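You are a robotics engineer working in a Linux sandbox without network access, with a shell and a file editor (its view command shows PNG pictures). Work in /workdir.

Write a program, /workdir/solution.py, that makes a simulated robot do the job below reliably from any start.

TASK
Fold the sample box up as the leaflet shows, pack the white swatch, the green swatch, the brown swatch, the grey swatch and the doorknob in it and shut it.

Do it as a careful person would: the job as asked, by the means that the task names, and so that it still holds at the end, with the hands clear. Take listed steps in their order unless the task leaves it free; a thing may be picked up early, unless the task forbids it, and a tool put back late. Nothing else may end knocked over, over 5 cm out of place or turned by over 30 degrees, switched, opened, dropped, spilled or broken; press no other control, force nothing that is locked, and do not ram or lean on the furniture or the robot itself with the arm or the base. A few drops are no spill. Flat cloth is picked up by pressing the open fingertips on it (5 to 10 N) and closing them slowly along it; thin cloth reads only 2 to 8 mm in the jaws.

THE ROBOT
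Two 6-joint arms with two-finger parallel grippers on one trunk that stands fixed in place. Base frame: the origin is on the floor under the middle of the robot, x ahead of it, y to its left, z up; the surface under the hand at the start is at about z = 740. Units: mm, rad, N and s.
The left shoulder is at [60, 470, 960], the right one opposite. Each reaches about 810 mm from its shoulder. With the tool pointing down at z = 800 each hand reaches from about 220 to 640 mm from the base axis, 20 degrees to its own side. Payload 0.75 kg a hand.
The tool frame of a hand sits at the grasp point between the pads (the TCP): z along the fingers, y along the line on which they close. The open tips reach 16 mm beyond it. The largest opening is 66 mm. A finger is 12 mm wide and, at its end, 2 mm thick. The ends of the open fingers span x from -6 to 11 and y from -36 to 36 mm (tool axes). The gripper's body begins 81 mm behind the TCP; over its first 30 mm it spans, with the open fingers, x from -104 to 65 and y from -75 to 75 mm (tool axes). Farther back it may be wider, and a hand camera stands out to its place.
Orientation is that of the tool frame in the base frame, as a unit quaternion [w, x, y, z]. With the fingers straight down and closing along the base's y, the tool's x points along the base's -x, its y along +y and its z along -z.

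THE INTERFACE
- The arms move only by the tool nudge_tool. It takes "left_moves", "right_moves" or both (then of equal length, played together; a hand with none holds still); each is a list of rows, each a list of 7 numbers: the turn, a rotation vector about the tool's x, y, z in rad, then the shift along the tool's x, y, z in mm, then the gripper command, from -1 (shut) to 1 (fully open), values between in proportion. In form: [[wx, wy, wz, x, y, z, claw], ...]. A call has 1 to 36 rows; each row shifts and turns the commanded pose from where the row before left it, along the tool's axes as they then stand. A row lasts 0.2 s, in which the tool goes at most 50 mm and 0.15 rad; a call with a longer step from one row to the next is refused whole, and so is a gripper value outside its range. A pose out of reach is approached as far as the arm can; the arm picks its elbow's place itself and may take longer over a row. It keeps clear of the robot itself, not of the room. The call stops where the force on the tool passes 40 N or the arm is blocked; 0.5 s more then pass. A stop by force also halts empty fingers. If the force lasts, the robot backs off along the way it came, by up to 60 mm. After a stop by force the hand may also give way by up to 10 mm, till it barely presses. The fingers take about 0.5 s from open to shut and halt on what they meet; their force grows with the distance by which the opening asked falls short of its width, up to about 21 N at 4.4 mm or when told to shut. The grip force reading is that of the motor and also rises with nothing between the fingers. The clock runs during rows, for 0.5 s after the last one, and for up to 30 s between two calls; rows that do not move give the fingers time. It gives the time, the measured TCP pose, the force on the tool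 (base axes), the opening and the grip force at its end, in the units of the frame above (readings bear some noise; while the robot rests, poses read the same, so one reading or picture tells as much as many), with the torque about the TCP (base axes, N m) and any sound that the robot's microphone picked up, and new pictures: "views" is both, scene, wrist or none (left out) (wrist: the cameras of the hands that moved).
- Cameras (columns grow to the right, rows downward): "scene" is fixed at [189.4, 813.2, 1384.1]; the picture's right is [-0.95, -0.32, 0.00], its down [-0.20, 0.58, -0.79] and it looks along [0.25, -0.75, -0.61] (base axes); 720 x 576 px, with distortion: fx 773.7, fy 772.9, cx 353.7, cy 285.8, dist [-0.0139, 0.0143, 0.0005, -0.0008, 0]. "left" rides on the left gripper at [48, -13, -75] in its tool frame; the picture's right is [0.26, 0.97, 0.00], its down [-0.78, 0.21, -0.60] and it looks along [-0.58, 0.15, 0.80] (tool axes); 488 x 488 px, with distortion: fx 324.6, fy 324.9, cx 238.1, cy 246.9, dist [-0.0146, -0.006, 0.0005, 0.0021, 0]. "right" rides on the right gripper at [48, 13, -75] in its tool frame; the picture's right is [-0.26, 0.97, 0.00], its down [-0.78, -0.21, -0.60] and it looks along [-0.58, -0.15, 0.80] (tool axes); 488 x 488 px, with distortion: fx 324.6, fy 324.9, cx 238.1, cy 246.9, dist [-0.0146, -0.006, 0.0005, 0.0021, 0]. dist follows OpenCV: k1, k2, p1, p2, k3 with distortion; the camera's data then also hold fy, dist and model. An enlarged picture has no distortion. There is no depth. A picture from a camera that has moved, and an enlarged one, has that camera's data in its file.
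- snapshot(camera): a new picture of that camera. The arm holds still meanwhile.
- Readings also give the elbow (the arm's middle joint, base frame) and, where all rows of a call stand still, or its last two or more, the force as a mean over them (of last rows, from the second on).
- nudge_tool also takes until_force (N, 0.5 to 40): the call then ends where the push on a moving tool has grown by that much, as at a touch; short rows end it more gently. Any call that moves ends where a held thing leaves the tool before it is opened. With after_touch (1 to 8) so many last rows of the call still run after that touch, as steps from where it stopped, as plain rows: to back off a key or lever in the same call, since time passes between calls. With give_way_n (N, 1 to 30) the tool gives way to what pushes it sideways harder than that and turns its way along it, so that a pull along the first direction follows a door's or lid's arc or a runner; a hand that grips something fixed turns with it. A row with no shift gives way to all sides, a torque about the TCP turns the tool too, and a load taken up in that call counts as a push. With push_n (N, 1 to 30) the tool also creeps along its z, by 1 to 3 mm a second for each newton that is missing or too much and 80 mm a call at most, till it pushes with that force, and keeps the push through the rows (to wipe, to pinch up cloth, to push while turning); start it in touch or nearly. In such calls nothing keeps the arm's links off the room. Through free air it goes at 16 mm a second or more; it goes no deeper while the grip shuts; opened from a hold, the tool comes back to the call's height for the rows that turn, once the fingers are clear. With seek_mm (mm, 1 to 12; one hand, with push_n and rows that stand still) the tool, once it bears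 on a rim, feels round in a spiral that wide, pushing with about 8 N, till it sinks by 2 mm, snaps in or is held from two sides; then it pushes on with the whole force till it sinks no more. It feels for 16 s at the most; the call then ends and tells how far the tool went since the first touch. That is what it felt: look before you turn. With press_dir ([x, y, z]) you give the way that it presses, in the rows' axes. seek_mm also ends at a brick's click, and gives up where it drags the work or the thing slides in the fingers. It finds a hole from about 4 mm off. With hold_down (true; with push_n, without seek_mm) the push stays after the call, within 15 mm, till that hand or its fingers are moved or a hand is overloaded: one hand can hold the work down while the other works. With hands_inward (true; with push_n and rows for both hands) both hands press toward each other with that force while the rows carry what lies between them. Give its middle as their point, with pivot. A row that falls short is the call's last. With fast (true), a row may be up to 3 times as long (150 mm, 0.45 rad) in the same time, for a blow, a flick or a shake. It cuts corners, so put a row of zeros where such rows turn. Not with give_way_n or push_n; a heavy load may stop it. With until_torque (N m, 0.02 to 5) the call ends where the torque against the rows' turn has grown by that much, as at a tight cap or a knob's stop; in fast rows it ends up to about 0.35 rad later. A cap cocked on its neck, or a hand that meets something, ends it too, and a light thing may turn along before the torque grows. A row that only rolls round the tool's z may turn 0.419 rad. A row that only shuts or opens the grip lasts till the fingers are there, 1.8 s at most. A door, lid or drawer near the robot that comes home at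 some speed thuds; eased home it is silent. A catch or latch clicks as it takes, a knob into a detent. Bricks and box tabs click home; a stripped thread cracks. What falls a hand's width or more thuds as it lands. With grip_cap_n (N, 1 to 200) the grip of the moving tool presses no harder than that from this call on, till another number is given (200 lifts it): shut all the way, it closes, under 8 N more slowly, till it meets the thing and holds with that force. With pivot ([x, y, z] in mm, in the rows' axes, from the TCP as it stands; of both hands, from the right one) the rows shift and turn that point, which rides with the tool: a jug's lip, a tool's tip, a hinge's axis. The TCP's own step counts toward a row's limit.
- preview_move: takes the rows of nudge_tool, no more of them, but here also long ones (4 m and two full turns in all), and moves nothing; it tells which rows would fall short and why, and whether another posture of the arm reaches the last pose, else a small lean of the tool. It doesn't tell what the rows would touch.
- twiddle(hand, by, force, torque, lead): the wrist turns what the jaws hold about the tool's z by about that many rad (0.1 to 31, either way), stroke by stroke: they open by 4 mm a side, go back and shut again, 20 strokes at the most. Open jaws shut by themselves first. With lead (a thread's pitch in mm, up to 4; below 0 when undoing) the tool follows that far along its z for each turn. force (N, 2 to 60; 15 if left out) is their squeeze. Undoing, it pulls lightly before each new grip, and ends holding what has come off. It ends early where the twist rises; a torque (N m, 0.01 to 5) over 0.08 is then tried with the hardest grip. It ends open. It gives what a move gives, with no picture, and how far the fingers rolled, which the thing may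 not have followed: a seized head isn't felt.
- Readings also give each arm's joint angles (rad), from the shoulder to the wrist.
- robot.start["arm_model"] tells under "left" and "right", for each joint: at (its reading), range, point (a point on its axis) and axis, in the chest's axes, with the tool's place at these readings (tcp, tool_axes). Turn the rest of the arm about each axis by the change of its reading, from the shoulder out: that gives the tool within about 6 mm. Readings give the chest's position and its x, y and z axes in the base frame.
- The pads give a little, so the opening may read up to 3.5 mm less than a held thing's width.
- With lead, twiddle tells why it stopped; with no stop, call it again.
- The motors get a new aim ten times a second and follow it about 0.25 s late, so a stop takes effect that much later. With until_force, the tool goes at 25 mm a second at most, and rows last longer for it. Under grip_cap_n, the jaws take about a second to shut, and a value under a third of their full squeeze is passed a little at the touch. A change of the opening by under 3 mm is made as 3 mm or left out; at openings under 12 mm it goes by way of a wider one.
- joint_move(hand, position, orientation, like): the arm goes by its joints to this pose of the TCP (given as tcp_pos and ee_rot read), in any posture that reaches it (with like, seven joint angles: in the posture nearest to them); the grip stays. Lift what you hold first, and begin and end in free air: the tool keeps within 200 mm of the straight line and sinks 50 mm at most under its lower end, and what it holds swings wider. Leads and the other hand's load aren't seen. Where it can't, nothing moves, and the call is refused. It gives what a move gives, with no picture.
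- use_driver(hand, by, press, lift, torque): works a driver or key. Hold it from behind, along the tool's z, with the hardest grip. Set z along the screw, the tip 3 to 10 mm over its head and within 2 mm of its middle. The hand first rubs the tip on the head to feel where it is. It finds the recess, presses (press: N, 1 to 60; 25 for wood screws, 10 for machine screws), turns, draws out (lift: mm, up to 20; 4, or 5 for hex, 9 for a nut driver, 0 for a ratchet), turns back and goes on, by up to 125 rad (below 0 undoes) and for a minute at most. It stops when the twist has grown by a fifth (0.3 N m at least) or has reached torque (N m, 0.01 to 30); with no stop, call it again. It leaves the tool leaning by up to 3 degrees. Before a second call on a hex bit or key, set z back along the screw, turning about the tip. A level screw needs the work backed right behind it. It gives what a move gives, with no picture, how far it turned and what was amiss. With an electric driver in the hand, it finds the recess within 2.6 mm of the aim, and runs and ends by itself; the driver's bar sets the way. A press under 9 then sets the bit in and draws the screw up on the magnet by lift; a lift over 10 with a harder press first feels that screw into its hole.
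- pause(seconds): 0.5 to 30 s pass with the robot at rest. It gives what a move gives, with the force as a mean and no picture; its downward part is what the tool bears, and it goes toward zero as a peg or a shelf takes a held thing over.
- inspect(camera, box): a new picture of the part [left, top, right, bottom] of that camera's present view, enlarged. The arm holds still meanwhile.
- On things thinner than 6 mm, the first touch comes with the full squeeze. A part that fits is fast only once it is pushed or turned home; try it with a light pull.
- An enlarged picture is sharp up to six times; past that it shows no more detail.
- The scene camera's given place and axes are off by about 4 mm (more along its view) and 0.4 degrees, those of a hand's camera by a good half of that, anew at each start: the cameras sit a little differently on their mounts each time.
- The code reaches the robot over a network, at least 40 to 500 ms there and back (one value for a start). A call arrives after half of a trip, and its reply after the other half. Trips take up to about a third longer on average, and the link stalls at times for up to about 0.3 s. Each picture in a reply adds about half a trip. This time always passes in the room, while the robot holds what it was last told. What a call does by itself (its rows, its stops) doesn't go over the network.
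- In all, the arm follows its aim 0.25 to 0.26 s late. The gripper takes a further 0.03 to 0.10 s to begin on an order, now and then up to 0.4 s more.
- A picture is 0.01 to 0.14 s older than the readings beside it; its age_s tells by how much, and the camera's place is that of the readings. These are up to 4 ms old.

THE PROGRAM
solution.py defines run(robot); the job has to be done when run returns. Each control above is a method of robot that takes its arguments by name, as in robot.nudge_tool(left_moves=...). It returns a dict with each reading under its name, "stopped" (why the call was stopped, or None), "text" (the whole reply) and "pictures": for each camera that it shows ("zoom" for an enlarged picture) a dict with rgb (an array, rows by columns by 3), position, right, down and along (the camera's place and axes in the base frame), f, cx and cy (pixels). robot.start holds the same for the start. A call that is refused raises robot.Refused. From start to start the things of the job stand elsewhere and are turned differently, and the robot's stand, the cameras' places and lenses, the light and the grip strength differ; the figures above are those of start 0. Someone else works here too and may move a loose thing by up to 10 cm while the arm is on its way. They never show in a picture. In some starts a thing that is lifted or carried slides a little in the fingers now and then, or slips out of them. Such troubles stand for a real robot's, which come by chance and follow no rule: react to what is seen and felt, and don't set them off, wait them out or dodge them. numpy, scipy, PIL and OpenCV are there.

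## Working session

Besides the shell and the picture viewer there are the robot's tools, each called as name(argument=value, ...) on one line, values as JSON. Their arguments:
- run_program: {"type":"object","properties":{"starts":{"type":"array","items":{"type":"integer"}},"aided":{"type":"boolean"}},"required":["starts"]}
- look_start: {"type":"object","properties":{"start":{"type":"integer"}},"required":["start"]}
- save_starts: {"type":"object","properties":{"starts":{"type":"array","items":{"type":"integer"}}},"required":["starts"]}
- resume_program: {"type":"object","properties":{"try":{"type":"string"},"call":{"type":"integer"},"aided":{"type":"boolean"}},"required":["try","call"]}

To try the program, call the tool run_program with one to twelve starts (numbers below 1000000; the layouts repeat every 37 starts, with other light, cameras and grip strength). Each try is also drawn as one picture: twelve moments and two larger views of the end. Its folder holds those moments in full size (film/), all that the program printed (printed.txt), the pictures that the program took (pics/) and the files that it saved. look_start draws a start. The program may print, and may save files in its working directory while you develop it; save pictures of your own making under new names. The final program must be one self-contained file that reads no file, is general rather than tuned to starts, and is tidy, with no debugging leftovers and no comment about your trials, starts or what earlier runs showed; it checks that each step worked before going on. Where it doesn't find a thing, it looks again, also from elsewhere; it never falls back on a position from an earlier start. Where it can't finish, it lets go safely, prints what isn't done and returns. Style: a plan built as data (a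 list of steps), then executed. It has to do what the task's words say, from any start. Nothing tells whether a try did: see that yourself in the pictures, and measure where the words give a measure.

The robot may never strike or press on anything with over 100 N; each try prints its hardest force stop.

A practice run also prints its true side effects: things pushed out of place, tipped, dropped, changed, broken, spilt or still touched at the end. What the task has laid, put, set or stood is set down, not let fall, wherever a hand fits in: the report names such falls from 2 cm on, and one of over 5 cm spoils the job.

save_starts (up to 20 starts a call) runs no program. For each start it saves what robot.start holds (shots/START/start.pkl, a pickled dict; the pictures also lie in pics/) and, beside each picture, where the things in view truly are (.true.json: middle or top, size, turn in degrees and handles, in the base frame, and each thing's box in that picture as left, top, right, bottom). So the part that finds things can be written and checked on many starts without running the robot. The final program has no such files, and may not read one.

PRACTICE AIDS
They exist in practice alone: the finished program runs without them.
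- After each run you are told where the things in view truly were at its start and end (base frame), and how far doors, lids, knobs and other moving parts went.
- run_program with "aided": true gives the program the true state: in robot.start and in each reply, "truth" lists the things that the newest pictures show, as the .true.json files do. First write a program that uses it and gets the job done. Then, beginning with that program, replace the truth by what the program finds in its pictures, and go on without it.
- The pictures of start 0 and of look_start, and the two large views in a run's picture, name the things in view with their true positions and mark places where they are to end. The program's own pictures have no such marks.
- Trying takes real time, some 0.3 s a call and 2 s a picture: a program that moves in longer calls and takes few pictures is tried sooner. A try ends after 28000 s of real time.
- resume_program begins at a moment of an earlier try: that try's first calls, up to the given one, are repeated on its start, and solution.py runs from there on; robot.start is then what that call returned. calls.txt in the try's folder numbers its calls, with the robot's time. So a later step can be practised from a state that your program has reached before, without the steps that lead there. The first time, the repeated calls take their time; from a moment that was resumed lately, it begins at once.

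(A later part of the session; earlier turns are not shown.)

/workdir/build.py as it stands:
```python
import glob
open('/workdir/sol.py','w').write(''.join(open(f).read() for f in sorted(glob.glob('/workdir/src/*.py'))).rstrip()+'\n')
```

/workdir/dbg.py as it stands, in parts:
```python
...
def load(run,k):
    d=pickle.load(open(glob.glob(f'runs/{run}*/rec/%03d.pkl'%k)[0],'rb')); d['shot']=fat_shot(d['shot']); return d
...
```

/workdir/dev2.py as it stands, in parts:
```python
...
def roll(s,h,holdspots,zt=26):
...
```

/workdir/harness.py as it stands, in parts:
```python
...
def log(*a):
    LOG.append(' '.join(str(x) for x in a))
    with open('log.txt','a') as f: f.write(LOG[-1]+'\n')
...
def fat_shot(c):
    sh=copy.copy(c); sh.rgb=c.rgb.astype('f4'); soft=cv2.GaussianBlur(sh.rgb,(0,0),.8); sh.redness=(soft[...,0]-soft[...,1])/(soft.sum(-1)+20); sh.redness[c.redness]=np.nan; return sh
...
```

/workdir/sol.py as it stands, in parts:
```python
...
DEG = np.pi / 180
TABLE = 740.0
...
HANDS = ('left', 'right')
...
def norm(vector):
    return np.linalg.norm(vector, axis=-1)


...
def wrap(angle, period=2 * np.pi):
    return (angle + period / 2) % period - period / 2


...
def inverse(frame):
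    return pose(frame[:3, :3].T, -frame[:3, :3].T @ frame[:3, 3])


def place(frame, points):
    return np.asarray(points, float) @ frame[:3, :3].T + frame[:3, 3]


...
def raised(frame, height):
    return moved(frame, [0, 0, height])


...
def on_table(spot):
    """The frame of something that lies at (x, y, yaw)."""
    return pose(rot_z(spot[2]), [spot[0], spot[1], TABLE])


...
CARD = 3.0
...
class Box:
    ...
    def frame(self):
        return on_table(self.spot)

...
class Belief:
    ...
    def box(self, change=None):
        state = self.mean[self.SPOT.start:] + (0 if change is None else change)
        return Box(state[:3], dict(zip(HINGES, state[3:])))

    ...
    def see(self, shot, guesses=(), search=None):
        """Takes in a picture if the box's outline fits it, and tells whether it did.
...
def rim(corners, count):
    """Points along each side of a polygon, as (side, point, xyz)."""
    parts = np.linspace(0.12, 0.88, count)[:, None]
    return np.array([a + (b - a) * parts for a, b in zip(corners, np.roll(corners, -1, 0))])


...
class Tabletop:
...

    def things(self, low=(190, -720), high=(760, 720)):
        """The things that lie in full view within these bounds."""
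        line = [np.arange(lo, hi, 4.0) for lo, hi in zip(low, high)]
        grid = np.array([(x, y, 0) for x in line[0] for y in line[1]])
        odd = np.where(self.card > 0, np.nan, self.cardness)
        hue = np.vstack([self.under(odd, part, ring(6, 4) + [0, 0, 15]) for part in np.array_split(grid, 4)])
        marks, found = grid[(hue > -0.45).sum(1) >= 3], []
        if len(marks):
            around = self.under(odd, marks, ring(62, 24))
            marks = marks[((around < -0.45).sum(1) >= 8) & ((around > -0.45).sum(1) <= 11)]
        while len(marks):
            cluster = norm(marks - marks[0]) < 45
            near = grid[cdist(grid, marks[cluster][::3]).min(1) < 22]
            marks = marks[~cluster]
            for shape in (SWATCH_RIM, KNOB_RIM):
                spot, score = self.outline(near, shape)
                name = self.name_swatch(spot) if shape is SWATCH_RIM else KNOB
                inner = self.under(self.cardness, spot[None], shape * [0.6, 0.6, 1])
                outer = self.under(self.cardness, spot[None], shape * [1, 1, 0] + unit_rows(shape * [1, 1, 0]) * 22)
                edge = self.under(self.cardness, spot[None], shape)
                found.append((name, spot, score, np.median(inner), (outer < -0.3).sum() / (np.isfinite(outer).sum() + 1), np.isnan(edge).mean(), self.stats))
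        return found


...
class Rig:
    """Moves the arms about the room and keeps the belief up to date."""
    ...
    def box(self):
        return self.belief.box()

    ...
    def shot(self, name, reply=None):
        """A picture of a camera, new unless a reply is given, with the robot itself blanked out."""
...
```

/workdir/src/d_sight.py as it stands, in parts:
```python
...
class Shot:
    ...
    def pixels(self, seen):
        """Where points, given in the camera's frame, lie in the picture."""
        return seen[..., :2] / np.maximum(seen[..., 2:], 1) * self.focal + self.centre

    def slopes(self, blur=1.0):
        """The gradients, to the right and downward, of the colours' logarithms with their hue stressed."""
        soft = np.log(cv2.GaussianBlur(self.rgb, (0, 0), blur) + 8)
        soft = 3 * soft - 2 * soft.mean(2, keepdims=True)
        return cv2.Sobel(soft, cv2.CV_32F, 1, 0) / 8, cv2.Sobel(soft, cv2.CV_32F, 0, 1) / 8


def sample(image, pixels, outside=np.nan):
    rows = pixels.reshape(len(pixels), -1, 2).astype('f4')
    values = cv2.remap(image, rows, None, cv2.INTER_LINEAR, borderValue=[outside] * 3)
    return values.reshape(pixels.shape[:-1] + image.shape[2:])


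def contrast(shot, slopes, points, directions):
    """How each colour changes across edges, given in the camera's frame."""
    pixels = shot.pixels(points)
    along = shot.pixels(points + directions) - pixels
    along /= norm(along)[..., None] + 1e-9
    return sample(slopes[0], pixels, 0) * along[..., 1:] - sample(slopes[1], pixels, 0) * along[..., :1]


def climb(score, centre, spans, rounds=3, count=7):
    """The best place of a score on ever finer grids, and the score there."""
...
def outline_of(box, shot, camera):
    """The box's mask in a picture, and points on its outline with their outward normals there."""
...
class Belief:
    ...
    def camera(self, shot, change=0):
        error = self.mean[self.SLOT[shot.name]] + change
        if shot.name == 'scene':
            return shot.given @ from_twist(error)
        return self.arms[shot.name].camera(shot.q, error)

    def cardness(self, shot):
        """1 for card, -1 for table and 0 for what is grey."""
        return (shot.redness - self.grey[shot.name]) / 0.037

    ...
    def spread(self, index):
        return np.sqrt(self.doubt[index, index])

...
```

```bash
cd /workdir && cat > src/d_things.py <<'E'


# ---------------------------------------------------------------------------- seeing the things

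KNOB = 'doorknob'
THINGS = ('white swatch', 'green swatch', 'brown swatch', 'grey swatch', KNOB)
SWATCH_SIZE, KNOB_RADIUS, KNOB_WAIST = np.array([75.0, 50, 18]), 16.0, 7.0
Thing = namedtuple('Thing', 'name spot score')


def ring(radius, count):
    turns = np.arange(count) * 2 * np.pi / count
    return np.c_[np.cos(turns), np.sin(turns), np.zeros(count)] * radius


def swatch_rim(margin=0):
    """Points along the four sides of a swatch's top, as (side, point, xyz)."""
    corners = np.array([(1, 1, 2), (-1, 1, 2), (-1, -1, 2), (1, -1, 2)]) * (SWATCH_SIZE / 2 + [margin, margin, 0])
    parts = np.linspace(0.12, 0.88, 8)[:, None]
    return np.array([a + (b - a) * parts for a, b in zip(corners, np.roll(corners, -1, 0))])


def knob_rim(margin=0):
    return ring(KNOB_RADIUS + margin, 24).reshape(6, 4, 3) + [0, 0, KNOB_WAIST]


def rim_of(name):
    return knob_rim if name == KNOB else swatch_rim


def footprint(name, spot, margin=0):
    return place(on_table(spot), rim_of(name)(margin).reshape(-1, 3))[:, :2]


def grid(low, high, step):
    """Spots (x, y, 0) that cover a rectangle."""
    x, y = np.meshgrid(*[np.arange(lo, hi + 1, step) for lo, hi in zip(low, high)])
    return np.c_[x.ravel(), y.ravel(), np.zeros(x.size)]


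class Sighting:
    """What one picture shows of the things that lie on the table, or on the box's floor."""

    def __init__(self, belief, shot, in_box=False):
        camera, self.box = belief.camera(shot), belief.box()
        self.shot, self.in_box, self.to_camera = shot, in_box, inverse(raised(camera, -CARD * in_box))
        scale = shot.focal[0] / (camera[2, 3] - TABLE)
        self.rough, self.fine = max(2.2, 2.4 * scale), max(0.9, 0.6 * scale)
        self.slopes = {blur: shot.slopes(blur) for blur in (self.rough, self.fine)}
        self.cardness, card = belief.cardness(shot), outline_of(self.box, shot, camera)[0]
        self.oddness = np.abs(self.cardness - 1.1) if in_box else self.cardness + 1
        self.oddness[card != in_box] = np.nan

    def seen(self, spots, points):
        """The points of a shape, laid at each of some spots (x, y, yaw), in the camera's frame."""
        spots = np.atleast_2d(spots)
        turned = (points[..., 0] + 1j * points[..., 1]).ravel() * np.exp(1j * spots[:, 2:])
        heights = np.broadcast_to(points[..., 2].ravel() + TABLE, turned.shape)
        return place(self.to_camera, np.dstack([turned.real + spots[:, :1], turned.imag + spots[:, 1:2], heights]))

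    def under(self, image, spots, points):
        return sample(image, self.shot.pixels(self.seen(spots, points)))

    def sharpness(self, spots, shape, blur):
        """How clearly all sides of a shape stand out at each spot."""
        points = self.seen(spots, shape)
        ahead = self.seen(spots, shape + np.gradient(shape, axis=1) / 10)
        sides = contrast(self.shot, self.slopes[blur], points, ahead - points).reshape(-1, *shape.shape)
        return np.exp(np.log(np.minimum(norm(sides.mean(2)) * blur, 0.25) + 1e-3).mean(1))

    def swatch_name(self, spot):
        top = np.vstack([swatch_rim(margin) for margin in (-5, -12, -19)])
        hue = np.median(self.under(self.cardness, spot, top))
        light = np.log(self.under(self.shot.rgb, spot, top).sum(2) + 8)
        if not -0.7 < hue < 1.2:
            return 'green swatch' if hue < 0 else 'brown swatch'
        return 'grey swatch' if np.median(np.abs(light - np.median(light))) > 0.035 else 'white swatch'

    def thing(self, seeds, rim):
        """The thing with this rim that lies near some seeds, or None."""
        shape, turns = rim(), np.arange(0, np.pi, 10 * DEG) if rim is swatch_rim else [0]
        spots = np.array([(x, y, turn) for x, y in seeds[:, :2] for turn in turns])
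        rough = spots[np.argsort(self.sharpness(spots, shape, self.rough))[-5:]]
        spans = [5, 5, 7 * DEG * (rim is swatch_rim)]
        spot, score = max((climb(lambda trial: self.sharpness(trial, shape, self.fine), start, spans)
                           for start in rough), key=lambda found: found[1])
        inner, around = self.under(self.cardness, spot, rim(-6)), self.under(self.oddness, spot, rim(20))
        alone = self.in_box or (around < 0.7).sum() > max(0.78 * np.isfinite(around).sum(), 10)
        if score < 0.07 or not alone or np.isnan(inner).any():
            return None
        if rim is swatch_rim:
            return Thing(self.swatch_name(spot), spot, score)
        return Thing(KNOB, spot, score) if np.median(inner) > 1.5 and score > 0.12 else None

    def things(self, low=(190, -720), high=(760, 720)):
        """The clearest thing of each name that lies in full view within these bounds."""
        spots, found = grid(low, high, 5), {}
        odd = (self.under(self.oddness, spots[:30000], ring(4, 4) + [0, 0, 15]) > 0.55).sum(1) >= 3
        marks = spots[odd]
        if len(marks) and not self.in_box:
            around = self.under(self.oddness, marks, ring(62, 24))
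            marks = marks[((around < 0.55).sum(1) >= 8) & ((around > 0.55).sum(1) <= 11)]
        while len(marks):
            cluster = norm(marks - marks[np.argmax((cdist(marks, marks) < 25).sum(1))]) < 35
            seeds = spots[cdist(spots, marks[cluster][::2]).min(1) < 22]
            thing = self.thing(seeds, swatch_rim) or self.thing(seeds, knob_rim)
            if thing:
                local = np.abs(place(inverse(on_table(thing.spot)), marks)[:, :2])
                cluster |= (local < np.abs(rim_of(thing.name)(16)).max((0, 1))[:2]).all(1)
                found[thing.name] = max(thing, found.get(thing.name, thing), key=lambda t: t.score)
            marks = marks[~cluster]
        return found
E
sed -i 's/spots = np.atleast_2d(spots)/spots = np.atleast_2d(spots)/; s/odd = (self.under(self.oddness, spots\[:30000\], /odd = (self.under(self.oddness, spots, /; s/def things(self, low=(190, -720), high=(760, 720))/def things(self, low=(195, -690), high=(760, 690))/' src/d_things.py
python3 build.py && cat > t11.py <<'E'
from dbg import *
import time,sys
class Fake:
    def __init__(s,st): s.start=st
t=n=0; good=miss=0
for s in range(40):
    st,tr=start(s); R=Rig(Fake(st)); B=R.belief
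    shots=[R.shot(n,st) for n in ('scene',*HANDS)]
    ok=[B.see(sh,search=(160,50) if B.spread(48)>20 else (50,12)) for sh in shots]
    if not ok[0]: print(s,'scene not ok')
    for sh,o in zip(shots,ok):
        if not o: continue
        t0=time.time(); S=Sighting(B,sh); F=S.things(); t+=time.time()-t0; n+=1
        for k in THINGS:
            if k not in tr: continue
            spot=np.r_[tr[k]['centre'][:2],tr[k]['yaw']*DEG]
            if k in F:
                e=norm(F[k].spot[:2]-spot[:2]); good+=e<25
                if e>25 or (k!=KNOB and abs(wrap(F[k].spot[2]-spot[2],np.pi))>8*DEG): print(s,sh.name,'WRONG',k,F[k].spot,spot,round(F[k].score,2))
            elif np.isfinite(S.under(S.cardness,spot,rim_of(k)(10))).all(): miss+=1; print(s,sh.name,'miss',k,spot)
print(t/n,good,miss)
E
cat > t12.py <<'E'
from dbg import *
for f in sorted(glob.glob('runs/062*/rec/*.pkl')):
    d=pickle.load(open(f,'rb'))
    if d['kind']=='see': continue
    F=Sighting(d['belief'],fat_shot(d['shot'])).things(); tr=d['truth']
    print(f[9:16],f[-7:-4],d['shot'].name[0],d['extra'],' '.join('%s%s%.2f'%(k[:2]+k[3],np.r_[t.spot[:2]-tr[k]['centre'][:2],wrap(t.spot[2]/DEG-tr[k]['yaw'],180)*(k!=KNOB)].round().astype(int),t.score) for k,t in F.items()))
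E
time python3 t11.py; python3 t12.py
```

```text
0 scene miss grey swatch [ 320.  -428.    -1.2]
5 scene miss doorknob [ 305.  -473.    -3.1]
7 scene not ok
8 scene WRONG green swatch [391.3 407.3   0.7] [412.  421.   -2.6] 0.13
9 left WRONG green swatch [429.6 302.9   1.5] [433.  349.    1.4] 0.09
18 scene WRONG white swatch [291.  522.6   0.9] [286.  532.    0.8] 0.13
20 scene miss doorknob [ 408.  -363.    -1.4]
22 right WRONG green swatch [ 650.7 -244.7    3. ] [429.  378.   -1.7] 0.1
23 scene WRONG brown swatch [467.5 392.2   0.9] [477.  389.   -0.8] 0.09
24 scene not ok
25 scene WRONG green swatch [ 384.3 -312.3    1.9] [492.  448.    1.2] 0.08
25 scene miss doorknob [ 393.  -329.    -0.1]
26 scene WRONG brown swatch [652.8 300.7   1.3] [669.  314.   -0.5] 0.11
29 scene WRONG grey swatch [ 563.7 -286.3   -0.1] [ 562.  -332.     2.7] 0.14
33 scene miss white swatch [672.  368.   -3.1]
33 scene miss green swatch [566.  364.    2.7]
34 scene WRONG green swatch [ 600.  -327.6    0.3] [496.  405.   -1.7] 0.16
34 scene miss grey swatch [ 611.  -372.     2.6]
36 scene WRONG white swatch [385.9 431.1   1.6] [409.  431.    2.7] 0.09
36 scene WRONG green swatch [ 478.5 -403.4    1.4] [584.  244.   -2.9] 0.07
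36 scene miss doorknob [ 489.  -433.     1.5]
38 scene WRONG white swatch [312.1 255.3   0.9] [303.  282.    2.5] 0.13
38 scene WRONG green swatch [ 564.7 -295.9    2.5] [437.  416.   -0.9] 0.08
38 scene WRONG brown swatch [548.  301.3   1.9] [547.  311.    0.9] 0.09
38 scene miss doorknob [ 594.  -301.    -3.1]
1.2467796447429251 142 9
start18 018 s None brw[-2 -4  1]0.15 wht[  4 -11   8]0.14
start18 019 l None brw[-2 -3  0]0.18 wht[-1 -4 -1]0.23
start18 020 l None gre[ 0 -5  0]0.11
start18 021 l None 
start18 022 l white swatch wht[ 0 -3 -2]0.25
start18 023 l green swatch 
start18 024 l brown swatch brw[-1 -3  0]0.23 gre[-1 -3  1]0.14
start18 025 r None 
start18 026 r None dor[-3 -4  0]0.20
start18 027 r None 
start18 028 r grey swatch gry[-5 -3  0]0.19 dor[-5 -3  0]0.18
start18 029 r doorknob dor[-3 -4  0]0.23
start27 018 s None wht[  4 -24   2]0.18 brw[  3 -19   2]0.23 gry[-37 -64  78]0.10 gre[  3 -21   0]0.16
start27 019 l None brw[3 0 1]0.20 gre[ 0 -2  1]0.17
start27 020 l None 
start27 021 l None 
start27 022 l white swatch wht[ 2 -2 -1]0.25 gre[  7 -44   3]0.07
start27 023 l green swatch 
start27 024 l brown swatch brw[2 0 1]0.22
start27 025 r None dor[ 3 -3  0]0.24
start27 026 r None 
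start27 027 r None 
start27 028 r grey swatch gry[ 2 -3  0]0.16 dor[ 3 -2  0]0.18
start27 029 r doorknob dor[ 2 -3  0]0.23
start6/ 018 s None gry[0 2 0]0.18 wht[ 1 -1 -1]0.14 brw[ -2 -19  -2]0.17 gre[-1  0  0]0.14 dor[-2  0  0]0.25
start6/ 019 l None wht[0 1 0]0.23 brw[-3 -2 -1]0.15 gre[-15  -5   1]0.08
start6/ 020 l None brw[-2 -2  0]0.16 gre[-2  1  0]0.11
start6/ 021 l None brw[-1 -3  0]0.16 gre[-3  0  0]0.12
start6/ 022 l white swatch wht[ 0  2 -2]0.25 brw[-3  1  0]0.15 gre[-16  -6  -1]0.09
start6/ 023 l green swatch 
start6/ 024 l brown swatch 
start6/ 025 r None gry[1 1 1]0.16 dor[ 3 -1  0]0.21
start6/ 026 r None dor[-2 -2  0]0.20
start6/ 027 r None 
start6/ 028 r grey swatch gry[0 0 0]0.18
start6/ 029 r doorknob dor[3 0 0]0.18
real	2m31.208s
user	2m31.705s
sys	0m1.228s
```

```bash
cd /workdir && ls && wc -l src/*.py *.py
```

```text
__pycache__
boxm.py
build.py
cal1.pkl
cal1.py
cal2.pkl
cal2.py
cal3.py
cal4.py
cal5.py
dbg.py
dev.py
dev2.py
dev3.py
dev4.py
dev5.py
dry.py
fr.py
fr2.py
fr3.py
fr4.py
fr5.py
fv.py
geo.py
harness.py
kin.py
lay.py
lay2.py
mont.py
pics
plat.py
rec
rect.py
rig.py
rig0.py
runs
shots
sol.py
solution.py
src
start0
t1.py
t10.py
t11.py
t12.py
t2.py
t3.py
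t4.py
t5.py
t6.py
t7.py
t8.py
t9.py
top.py
vis.py
   117 src/a_geometry.py
   105 src/b_box.py
   213 src/c_arm.py
   275 src/d_sight.py
   112 src/d_things.py
   264 src/e_rig.py
    31 src/g_steps.py
    51 boxm.py
     2 build.py
    19 cal1.py
    21 cal2.py
    21 cal3.py
    12 cal4.py
    17 cal5.py
    34 dbg.py
   153 dev.py
   161 dev2.py
   140 dev3.py
    68 dev4.py
   187 dev5.py
    19 dry.py
    20 fr.py
    18 fr2.py
     8 fr3.py
    23 fr4.py
    39 fr5.py
    17 fv.py
    19 geo.py
    44 harness.py
    51 kin.py
     8 lay.py
    26 lay2.py
    14 mont.py
     8 plat.py
     9 rect.py
   152 rig.py
    18 rig0.py
  1117 sol.py
    14 solution.py
    10 t1.py
     9 t10.py
    21 t11.py
     6 t12.py
     3 t2.py
    30 t3.py
    15 t4.py
     4 t5.py
    16 t6.py
    10 t7.py
    23 t8.py
    10 t9.py
    15 top.py
    43 vis.py
  3842 total
```

```bash
cd /workdir && cat src/a_geometry.py src/b_box.py src/c_arm.py
```

```text
"""Folds the sample box, packs the four swatches and the doorknob in it and shuts it.

The job is the list PLAN at the end of this file. Every step looks at the box before it acts and
checks its result; a step that fails lets go, finds the box again and is repeated.

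Box frame: origin under the middle of the floor, u away from the robot, v towards the front wall.
Lengths are in mm, forces in N, fold angles and leans in degrees, joint angles in rad.
"""
import itertools
import re
from collections import namedtuple
from dataclasses import dataclass, replace

import cv2
import numpy as np
from scipy.spatial.distance import cdist
from scipy.spatial.transform import Rotation

DEG = np.pi / 180
TABLE = 740.0
DOWN = np.array([0.0, 0.0, -1.0])
HANDS = ('left', 'right')
OTHER = {'left': 'right', 'right': 'left'}


class Trouble(Exception):
    """A step did not work out."""


# ---------------------------------------------------------------------------- geometry

def rot_x(angle):
    c, s = np.cos(angle), np.sin(angle)
    return np.array([[1.0, 0, 0], [0, c, -s], [0, s, c]])


def rot_y(angle):
    c, s = np.cos(angle), np.sin(angle)
    return np.array([[c, 0, s], [0, 1.0, 0], [-s, 0, c]])


def rot_z(angle):
    c, s = np.cos(angle), np.sin(angle)
    return np.array([[c, -s, 0], [s, c, 0], [0, 0, 1.0]])


def rot(vector):
    return cv2.Rodrigues(np.asarray(vector, float))[0]


def rotvec(matrix):
    return Rotation.from_matrix(matrix).as_rotvec()


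def norm(vector):
    return np.linalg.norm(vector, axis=-1)


def unit(vector):
    return np.asarray(vector, float) / norm(vector)


def wrap(angle, period=2 * np.pi):
    return (angle + period / 2) % period - period / 2


def pose(axes=np.eye(3), at=(0, 0, 0)):
    frame = np.eye(4)
    frame[:3, :3], frame[:3, 3] = axes, at
    return frame


def inverse(frame):
    return pose(frame[:3, :3].T, -frame[:3, :3].T @ frame[:3, 3])


def place(frame, points):
    return np.asarray(points, float) @ frame[:3, :3].T + frame[:3, 3]


def from_twist(twist):
    return pose(rot(twist[:3]), twist[3:6])


def twist(start, end):
    """The turn and the shift from one frame to another, in the first one's axes."""
    step = inverse(start) @ end
    return np.r_[rotvec(step[:3, :3]), step[:3, 3]]


def between(start, end, part):
    return start @ from_twist(twist(start, end) * part)


def moved(frame, shift):
    return pose(frame[:3, :3], frame[:3, 3] + shift)


def raised(frame, height):
    return moved(frame, [0, 0, height])


def backed(frame, distance):
    return moved(frame, -distance * frame[:3, 2])


def aim(z, x):
    """Axes with this z, and with their x as near to the given one as can be."""
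    z = unit(z)
    x = unit(x - z * np.dot(x, z))
    return np.column_stack([x, np.cross(z, x), z])


def on_table(spot):
    """The frame of something that lies at (x, y, yaw)."""
    return pose(rot_z(spot[2]), [spot[0], spot[1], TABLE])


# ---------------------------------------------------------------------------- the box

CARD = 3.0
Panel = namedtuple('Panel', 'parent outward crease outline')


def blank_panels():
    """The blank's panels: what each hangs on, where its crease runs, and its outline when flat."""
    def both_sides(half):
        return np.vstack([half, np.array(half[::-1]) * [-1, 1]])

    tabs = [(42, 199.6), (44, 202.7), (74, 202.7), (76, 199.6)]
    panels = {
        'floor': Panel(None, None, 0, both_sides([(106.5, 91.5), (106.5, -91.5)])),
        'front': Panel('floor', (0, 1), 91.5, both_sides([(107.5, 142.7), (107.5, 91.5)])),
        'top': Panel('front', (0, 1), 142.7, both_sides([(103.8, 149.5), (103.8, 142.7)])),
        'inner': Panel('top', (0, 1), 149.5, both_sides(tabs + [(100.8, 199.6), (103.5, 149.5)])),
        'back': Panel('floor', (0, -1), 91.5, both_sides([(107.5, -91.5), (107.5, -142.6)])),
        'lid': Panel('back', (0, -1), 142.6, both_sides([(102, -142.6), (102, -315.3)])),
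        'tuck': Panel('lid', (0, -1), 315.3, both_sides([(96, -315.3), (85, -358)])),
    }
    side = np.array([(106.5, 88.2), (157.5, 88.2), (157.5, -88.2), (106.5, -88.2)])
    front_ear = np.array([(109.7, 88.2), (109.7, 149.3), (145.6, 149.3), (155.5, 129.5), (155.5, 88.2)])
    back_ear = np.array([(109.7, -88.2), (109.7, -147), (146, -147), (155.5, -127), (155.5, -88.2)])
    wing = np.array([(102, -147), (110, -149.5), (122.7, -158.3), (135.3, -176.2), (144.5, -195),
                     (144.5, -293), (102, -308)])
    for name, sign in (('near', -1), ('far', 1)):
        panels[f'{name} side'] = Panel('floor', (sign, 0), 106.5, side * [sign, 1])
        panels[f'{name} front ear'] = Panel(f'{name} side', (0, 1), 88.2, front_ear * [sign, 1])
        panels[f'{name} back ear'] = Panel(f'{name} side', (0, -1), 88.2, back_ear * [sign, 1])
        panels[f'{name} wing'] = Panel('lid', (sign, 0), 102, wing * [sign, 1])
    return panels


def hinge_frame(panel):
    """x runs along the crease, y out along the flat flap, z off its inner face."""
    y = np.array([*panel.outward, 0.0])
    axes = np.column_stack([np.cross(y, [0, 0, 1]), y, [0, 0, 1]])
    return pose(axes, y * panel.crease + [0, 0, CARD / 2])


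def inside(outline, point):
    return cv2.pointPolygonTest(outline.astype('f4'), tuple(map(float, point)), True)


def face_points(outline, spacing=14):
    """A grid of points that covers a panel."""
    axes = [np.linspace(lo + 1, hi - 1, int((hi - lo) / spacing) + 2)
            for lo, hi in zip(outline.min(0), outline.max(0))]
    return np.array([(*p, CARD / 2) for p in itertools.product(*axes) if inside(outline, p) > -2])


def edge_points(name, spacing=6):
    """Rows of (u, v, direction u, direction v, tolerance) along a panel's edges."""
    outline, rows = PANELS[name].outline, []
    for start, end in zip(outline, np.roll(outline, -1, 0)):
        length, along = norm(end - start), unit(end - start)
        count = int((length - 4) / spacing)
        for k in range(count):
            point = start + along * (2 + (k + 0.5) * (length - 4) / count)
            creased = any(inside(p.outline, point) > -0.5 for n, p in PANELS.items() if n != name)
            rows.append([*point, *along, 1.2 if creased else 0.4])
    return np.array(rows)


def hangs_on(name, flap):
    return name is not None and (name == flap or hangs_on(PANELS[name].parent, flap))


PANELS = blank_panels()
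HINGES = {name: hinge_frame(panel) for name, panel in PANELS.items() if panel.parent}
FACES = {name: face_points(panel.outline) for name, panel in PANELS.items()}
EDGES = {name: edge_points(name) for name in PANELS}
LINEAGE = np.array([[hangs_on(name, flap) for flap in HINGES] for name in PANELS])


@dataclass
class Box:
    """The box at a spot (x, y, yaw), with the angle of each fold."""
    spot: np.ndarray
    folds: dict

    @property
    def frame(self):
        return on_table(self.spot)

    def folded(self, folds):
        return Box(self.spot, {**self.folds, **folds})

    def crease(self, name):
        """The frame of a flap's crease, with y along the flap as it would lie unfolded."""
        return self.panel(PANELS[name].parent) @ HINGES[name]

    def flap(self, name):
        """The frame of a flap's crease, with y along the flap as it stands."""
        return self.crease(name) @ pose(rot_x(self.folds.get(name, 0) * DEG))

    def panel(self, name):
        """The frame that takes a panel's points on the flat blank to where they are now."""
        return self.frame if name == 'floor' else self.flap(name) @ inverse(HINGES[name])

    def points(self, skip=()):
        return np.vstack([place(self.panel(n), face) for n, face in FACES.items() if n not in skip])


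# ---------------------------------------------------------------------------- the arms

SHOULDER = {'left': np.array([60.0, 470, 960]), 'right': np.array([60.0, -470, 960])}
JOINT_SIGN = {'left': np.array([-1, 1, 1, -1, 1, -1.0]), 'right': np.ones(6)}
JOINT_MIN = np.array([-3.054, -1.815, 0.035, -3.054, -1.8326, -3.054])
JOINT_MAX = np.array([3.054, 1.2217, 3.1067, 3.054, 2.199, 3.054])
JOINT_STIFFNESS = np.array([110e3, 280e3, 300e3, 80e3, 80e3, 20e3])
UPPER_ARM, FOREARM, HAND_LENGTH, ELBOW_BEND = 305.86, 300.0, 199.74, 0.196
TIP = 15.5
OPEN = 66.0
FINGER = np.array([(-31, 6, -53), (-3, 0, TIP), (9, 0, TIP), (23, 6, -52), (23, 25, -52),
                   (20, 23, -35), (9, 3, TIP), (-3, 3, TIP), (-24, 23, -35), (-31, 25, -53)])
FINGERTIP = np.array([(-5.1, 0.6, 0.5), (-1.3, -0.2, 16), (8.8, -0.1, 16), (13.2, 5.5, -1)])


def chain(hand, q):
    """The tool's frame, and a point and the axis of each joint."""
    base = rot_z(q[0])
    shoulder = SHOULDER[hand]
    elbow = shoulder + base @ rot_y(q[1] + ELBOW_BEND)[:, 2] * UPPER_ARM
    fore = base @ rot_y(q[1] + q[2])
    wrist = elbow + fore[:, 2] * FOREARM
    rolled = fore @ rot_z(q[3])
    axes = rolled @ rot_y(q[4]) @ rot_z(q[5])
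    return (pose(axes, wrist + axes[:, 2] * HAND_LENGTH),
            np.array([shoulder, shoulder, elbow, wrist, wrist, wrist]),
            np.array([base[:, 2], base[:, 1], base[:, 1], fore[:, 2], rolled[:, 1], axes[:, 2]]))


def forward(hand, q):
    return chain(hand, q)[0]


def jacobian(hand, q):
    tool, points, axes = chain(hand, q)
    return np.vstack([np.cross(axes, tool[:3, 3] - points).T, axes.T])


def solve_joints(hand, tool):
    """The joint angles, elbow up and wrist bent down, that give a tool frame; None if out of reach."""
    wrist = tool[:3, 3] - tool[:3, 2] * HAND_LENGTH - SHOULDER[hand]
    span = norm(wrist)
    if span > UPPER_ARM + FOREARM - 0.5:
        return None
    heading, slope = np.arctan2(wrist[1], wrist[0]), np.arctan2(norm(wrist[:2]), wrist[2])
    upper = slope - np.arccos((UPPER_ARM ** 2 + span ** 2 - FOREARM ** 2) / (2 * UPPER_ARM * span))
    fore = slope + np.arccos((FOREARM ** 2 + span ** 2 - UPPER_ARM ** 2) / (2 * FOREARM * span))
    rest = (rot_z(heading) @ rot_y(fore)).T @ tool[:3, :3]
    return np.array([heading, upper - ELBOW_BEND, fore - upper + ELBOW_BEND,
                     np.arctan2(rest[1, 2], rest[0, 2]), np.arccos(np.clip(rest[2, 2], -1, 1)),
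                     np.arctan2(rest[2, 1], -rest[2, 0])])


def droop(hand, q):
    """How far each joint hangs under the arm's weight, and the friction that this load adds."""
    tool, points, axes = chain(hand, q)
    upper, fore = unit(points[2] - points[1]), unit(points[3] - points[2])
    upper_x, fore_x = np.cross(axes[1], upper), np.cross(axes[4], fore)
    x, z = tool[:3, 0], tool[:3, 2]
    levers = np.array([
        0 * z, -1.155 * upper - 0.294 * upper_x - 0.413 * fore - 0.076 * fore_x - 0.2 * z - 0.037 * x,
        -0.255 * fore + 0.216 * fore_x - 0.071 * z + 0.196 * x, -0.424 * z + 0.06 * x,
        -0.084 * z - 0.039 * x, -0.257 * x])
    friction = 1.188 * (np.cross(0.5 * upper + 0.3 * fore, axes[1])[2] - 0.6)
    return np.cross(levers, axes)[:, 2] * DEG, np.array([0, friction, 0, 0, 0, 0]) * DEG


def read_tool(reply, hand):
    w, x, y, z = reply[f'{hand}_ee_rot']
    return pose(Rotation.from_quat([x, y, z, w]).as_matrix(), reply[f'{hand}_tcp_pos'])


def read_joints(reply, hand):
    """The joint readings, refined by the more finely read tool pose."""
    q = np.delete(np.array(reply[f'{hand}_joint angles']), 2) * JOINT_SIGN[hand]
    read, model = read_tool(reply, hand), forward(hand, q)
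    miss = np.r_[read[:3, 3] - model[:3, 3], rotvec(read[:3, :3] @ model[:3, :3].T)]
    weight = np.array([0.015] * 3 + [1] * 3)
    system = np.vstack([jacobian(hand, q) * weight[:, None], np.eye(6)])
    return q + np.linalg.lstsq(system, np.r_[miss * weight, np.zeros(6)], rcond=None)[0]


def camera_frame(picture):
    return pose(np.column_stack([picture[k] for k in ('right', 'down', 'along')]), picture['position'])


@dataclass
class Way:
    """A waypoint: the tool's true frame, the opening, and the force that the hand leans with.

    A frame or an opening of None stays as it is. It takes steps of at most `step`, `rows` at least.
    """
    tool: np.ndarray = None
    width: float = None
    force: np.ndarray = (0, 0, 0)
    step: float = None
    rows: int = 1


class Arm:
    """One soft arm: turns true tool frames into rows, allowing for its errors, droop and friction.

    `error` holds the joints' offsets and gains, the shift of the base, and the turn and shift of
    the camera on its mount. Pictures refine it; `learn` refines the friction from the readings.
    """
    SPREAD = np.r_[np.array([2, 1.2, 1.2, 4, 2, 4]) * DEG, [0.004] * 6, [1.0] * 3,
                   [0.2 * DEG] * 3, [1.7, 1.7, 3.0]]
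    BIAS_SPREAD = np.array([0.09, 0.09, 0.14, 0.18, 0.16, 0.2]) * DEG
    PIVOT = np.array([380, 0, 850.0])

    def __init__(self, hand, reply, error):
        self.hand, self.error = hand, error
        self.middle = np.array([0.9 * JOINT_SIGN[hand][0], 0.4, 1.6, 0, 1.1, 0])
        self.mount = inverse(read_tool(reply, hand)) @ camera_frame(reply['pictures'][hand])
        self.q = read_joints(reply, hand)
        self.target, self.leaning, self.sent = self.q.copy(), self.q.copy(), self.q.copy()
        self.command = forward(hand, self.q + droop(hand, self.q)[0])
        self.width, self.force = OPEN, np.zeros(3)
        self.play = np.array([0.29, 0.79, 0.46, 0.14, 0.11, 0.31]) * DEG
        self.lead, self.bias = np.zeros(6), np.zeros(6)
        play_spread = np.array([0.05, 0.08, 0.06, 0.04, 0.03, 0.06]) * DEG
        self.doubt = np.diag(np.r_[[3.0] * 3, [0.4 * DEG] * 3, play_spread, self.BIAS_SPREAD] ** 2)

    def tool(self, q=None, error=None):
        """The true tool frame at these joint readings."""
        q, error = self.q if q is None else q, self.error if error is None else error
        return moved(forward(self.hand, q + error[:6] + error[6:12] * (q - self.middle)), error[12:15])

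    def camera(self, q, error):
        return self.tool(q, error) @ self.mount @ from_twist(error[15:])

    def goal(self):
        return self.tool(self.target)

    def joints(self, tool):
        """The joint readings at which the tool truly has this frame; None if there are none."""
        q = solve_joints(self.hand, moved(tool, -self.error[12:15]))
        if q is None:
            return None
        q = (q - self.error[:6] + self.error[6:12] * self.middle) / (1 + self.error[6:12])
        return q if (q > JOINT_MIN + 0.01).all() and (q < JOINT_MAX - 0.01).all() else None

    def schedule(self, ways, step):
        """One (joints, opening, force) for each row on the way through the waypoints."""
        plan, last, q = [], Way(self.goal(), self.width, self.force), self.target
        for way in ways:
            way = replace(way, tool=last.tool if way.tool is None else way.tool,
                          width=last.width if way.width is None else way.width,
                          force=np.array(way.force, float))
            span, size = twist(last.tool, way.tool), way.step or step
            count = max(way.rows, norm(span[3:]) / size, norm(span[:3]) / min(0.115, size / 100))
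            for part in np.linspace(0, 1, int(np.ceil(count)) + 1)[1:]:
                before, q = q, self.joints(last.tool @ from_twist(span * part))
                if q is None or np.abs(q - before).max() > 1.2:
                    raise Trouble(f'the {self.hand} arm cannot follow its path')
                plan.append((q, last.width + (way.width - last.width) * part,
                             last.force + (way.force - last.force) * part))
            last = way
        return plan

    def rows_to(self, q, width, force):
        """Rows that aim past the joints' droop and friction, and lean on the tips with the force."""
        self.target, self.width, self.force = q, width, force
        wrench = np.r_[force, np.cross(forward(self.hand, q)[:3, 2] * TIP, force)]
        q = q + jacobian(self.hand, q).T @ wrench / JOINT_STIFFNESS
        self.lead = np.clip(self.lead + (q - self.leaning) / (0.04 * DEG), -1, 1)
        self.leaning = q
        sag, friction = droop(self.hand, q)
        share = np.interp(norm(force), [5, 18], [1, 0.5])
        self.sent = q + sag + (self.play + friction) * self.lead * share + self.bias
        start, self.command = self.command, forward(self.hand, self.sent)
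        span = twist(start, self.command)
        count = int(max(norm(span[:3]) / 0.145, norm(span[3:]) / 48)) + 1
        stages = [start @ from_twist(span * part) for part in np.linspace(0, 1, count + 1)]
        claw = float(np.clip(2 * width / OPEN - 1, -1, 1))
        return [[*map(float, twist(a, b)), claw] for a, b in zip(stages, stages[1:])]

    def set_off(self):
        """Joints that rest short of their aim have to be led that way."""
        short = self.leaning - self.q
        self.lead = np.clip(self.lead + short * (np.abs(short) > 0.1 * DEG) / (0.04 * DEG), -1, 1)

    def stopped(self, commanded):
        """A stop has put the commanded pose where the arm was."""
        self.command, self.leaning, self.lead = forward(self.hand, commanded), self.q.copy(), np.zeros(6)
        self.doubt[:6, :6] += np.diag([4.0] * 3 + [0.6 * DEG] * 3) ** 2

    def learn(self, before, free):
        """Kalman step on the command's offset, the joints' play and a local bias, after a move."""
        keep = np.exp(-norm(self.q - before) / 0.7)
        fade = np.r_[np.ones(12), [keep] * 6]
        drift = np.r_[np.array([0.3] * 3 + [0.04 * DEG] * 3) ** 2 * (1 - keep), np.zeros(6),
                      self.BIAS_SPREAD ** 2 * (1 - keep ** 2)]
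        self.bias = self.bias * keep
        self.doubt = self.doubt * np.outer(fade, fade) + np.diag(drift)
        slid = (np.abs(self.lead) > 0.99) & ((self.q - before) * self.lead > 0.25 * DEG)
        if not free or not slid.any():
            return
        sag, friction = droop(self.hand, self.q)
        offset, weight = np.eye(6), np.array([1, 1, 1, 200, 200, 200])[:, None]
        offset[:3, 3:] = np.cross(np.eye(3), self.command[:3, 3] - self.PIVOT).T
        by_offset = -np.linalg.pinv(jacobian(self.hand, self.q) * weight, 1e-2) @ (offset * weight)
        model = np.c_[by_offset, np.diag(self.lead), np.eye(6)][slid]
        miss = (self.sent - self.q - sag - (self.play + friction) * self.lead - self.bias)[slid]
        noise = np.eye(slid.sum()) * (0.08 * DEG) ** 2
        gain = self.doubt @ model.T @ np.linalg.inv(model @ self.doubt @ model.T + noise)
        change = gain @ miss
        self.doubt = self.doubt - gain @ model @ self.doubt
        turn = rot(change[3:6])
        self.command = pose(turn, self.PIVOT + change[:3] - turn @ self.PIVOT) @ self.command
        self.play, self.bias = self.play + change[6:12], self.bias + change[12:]
```

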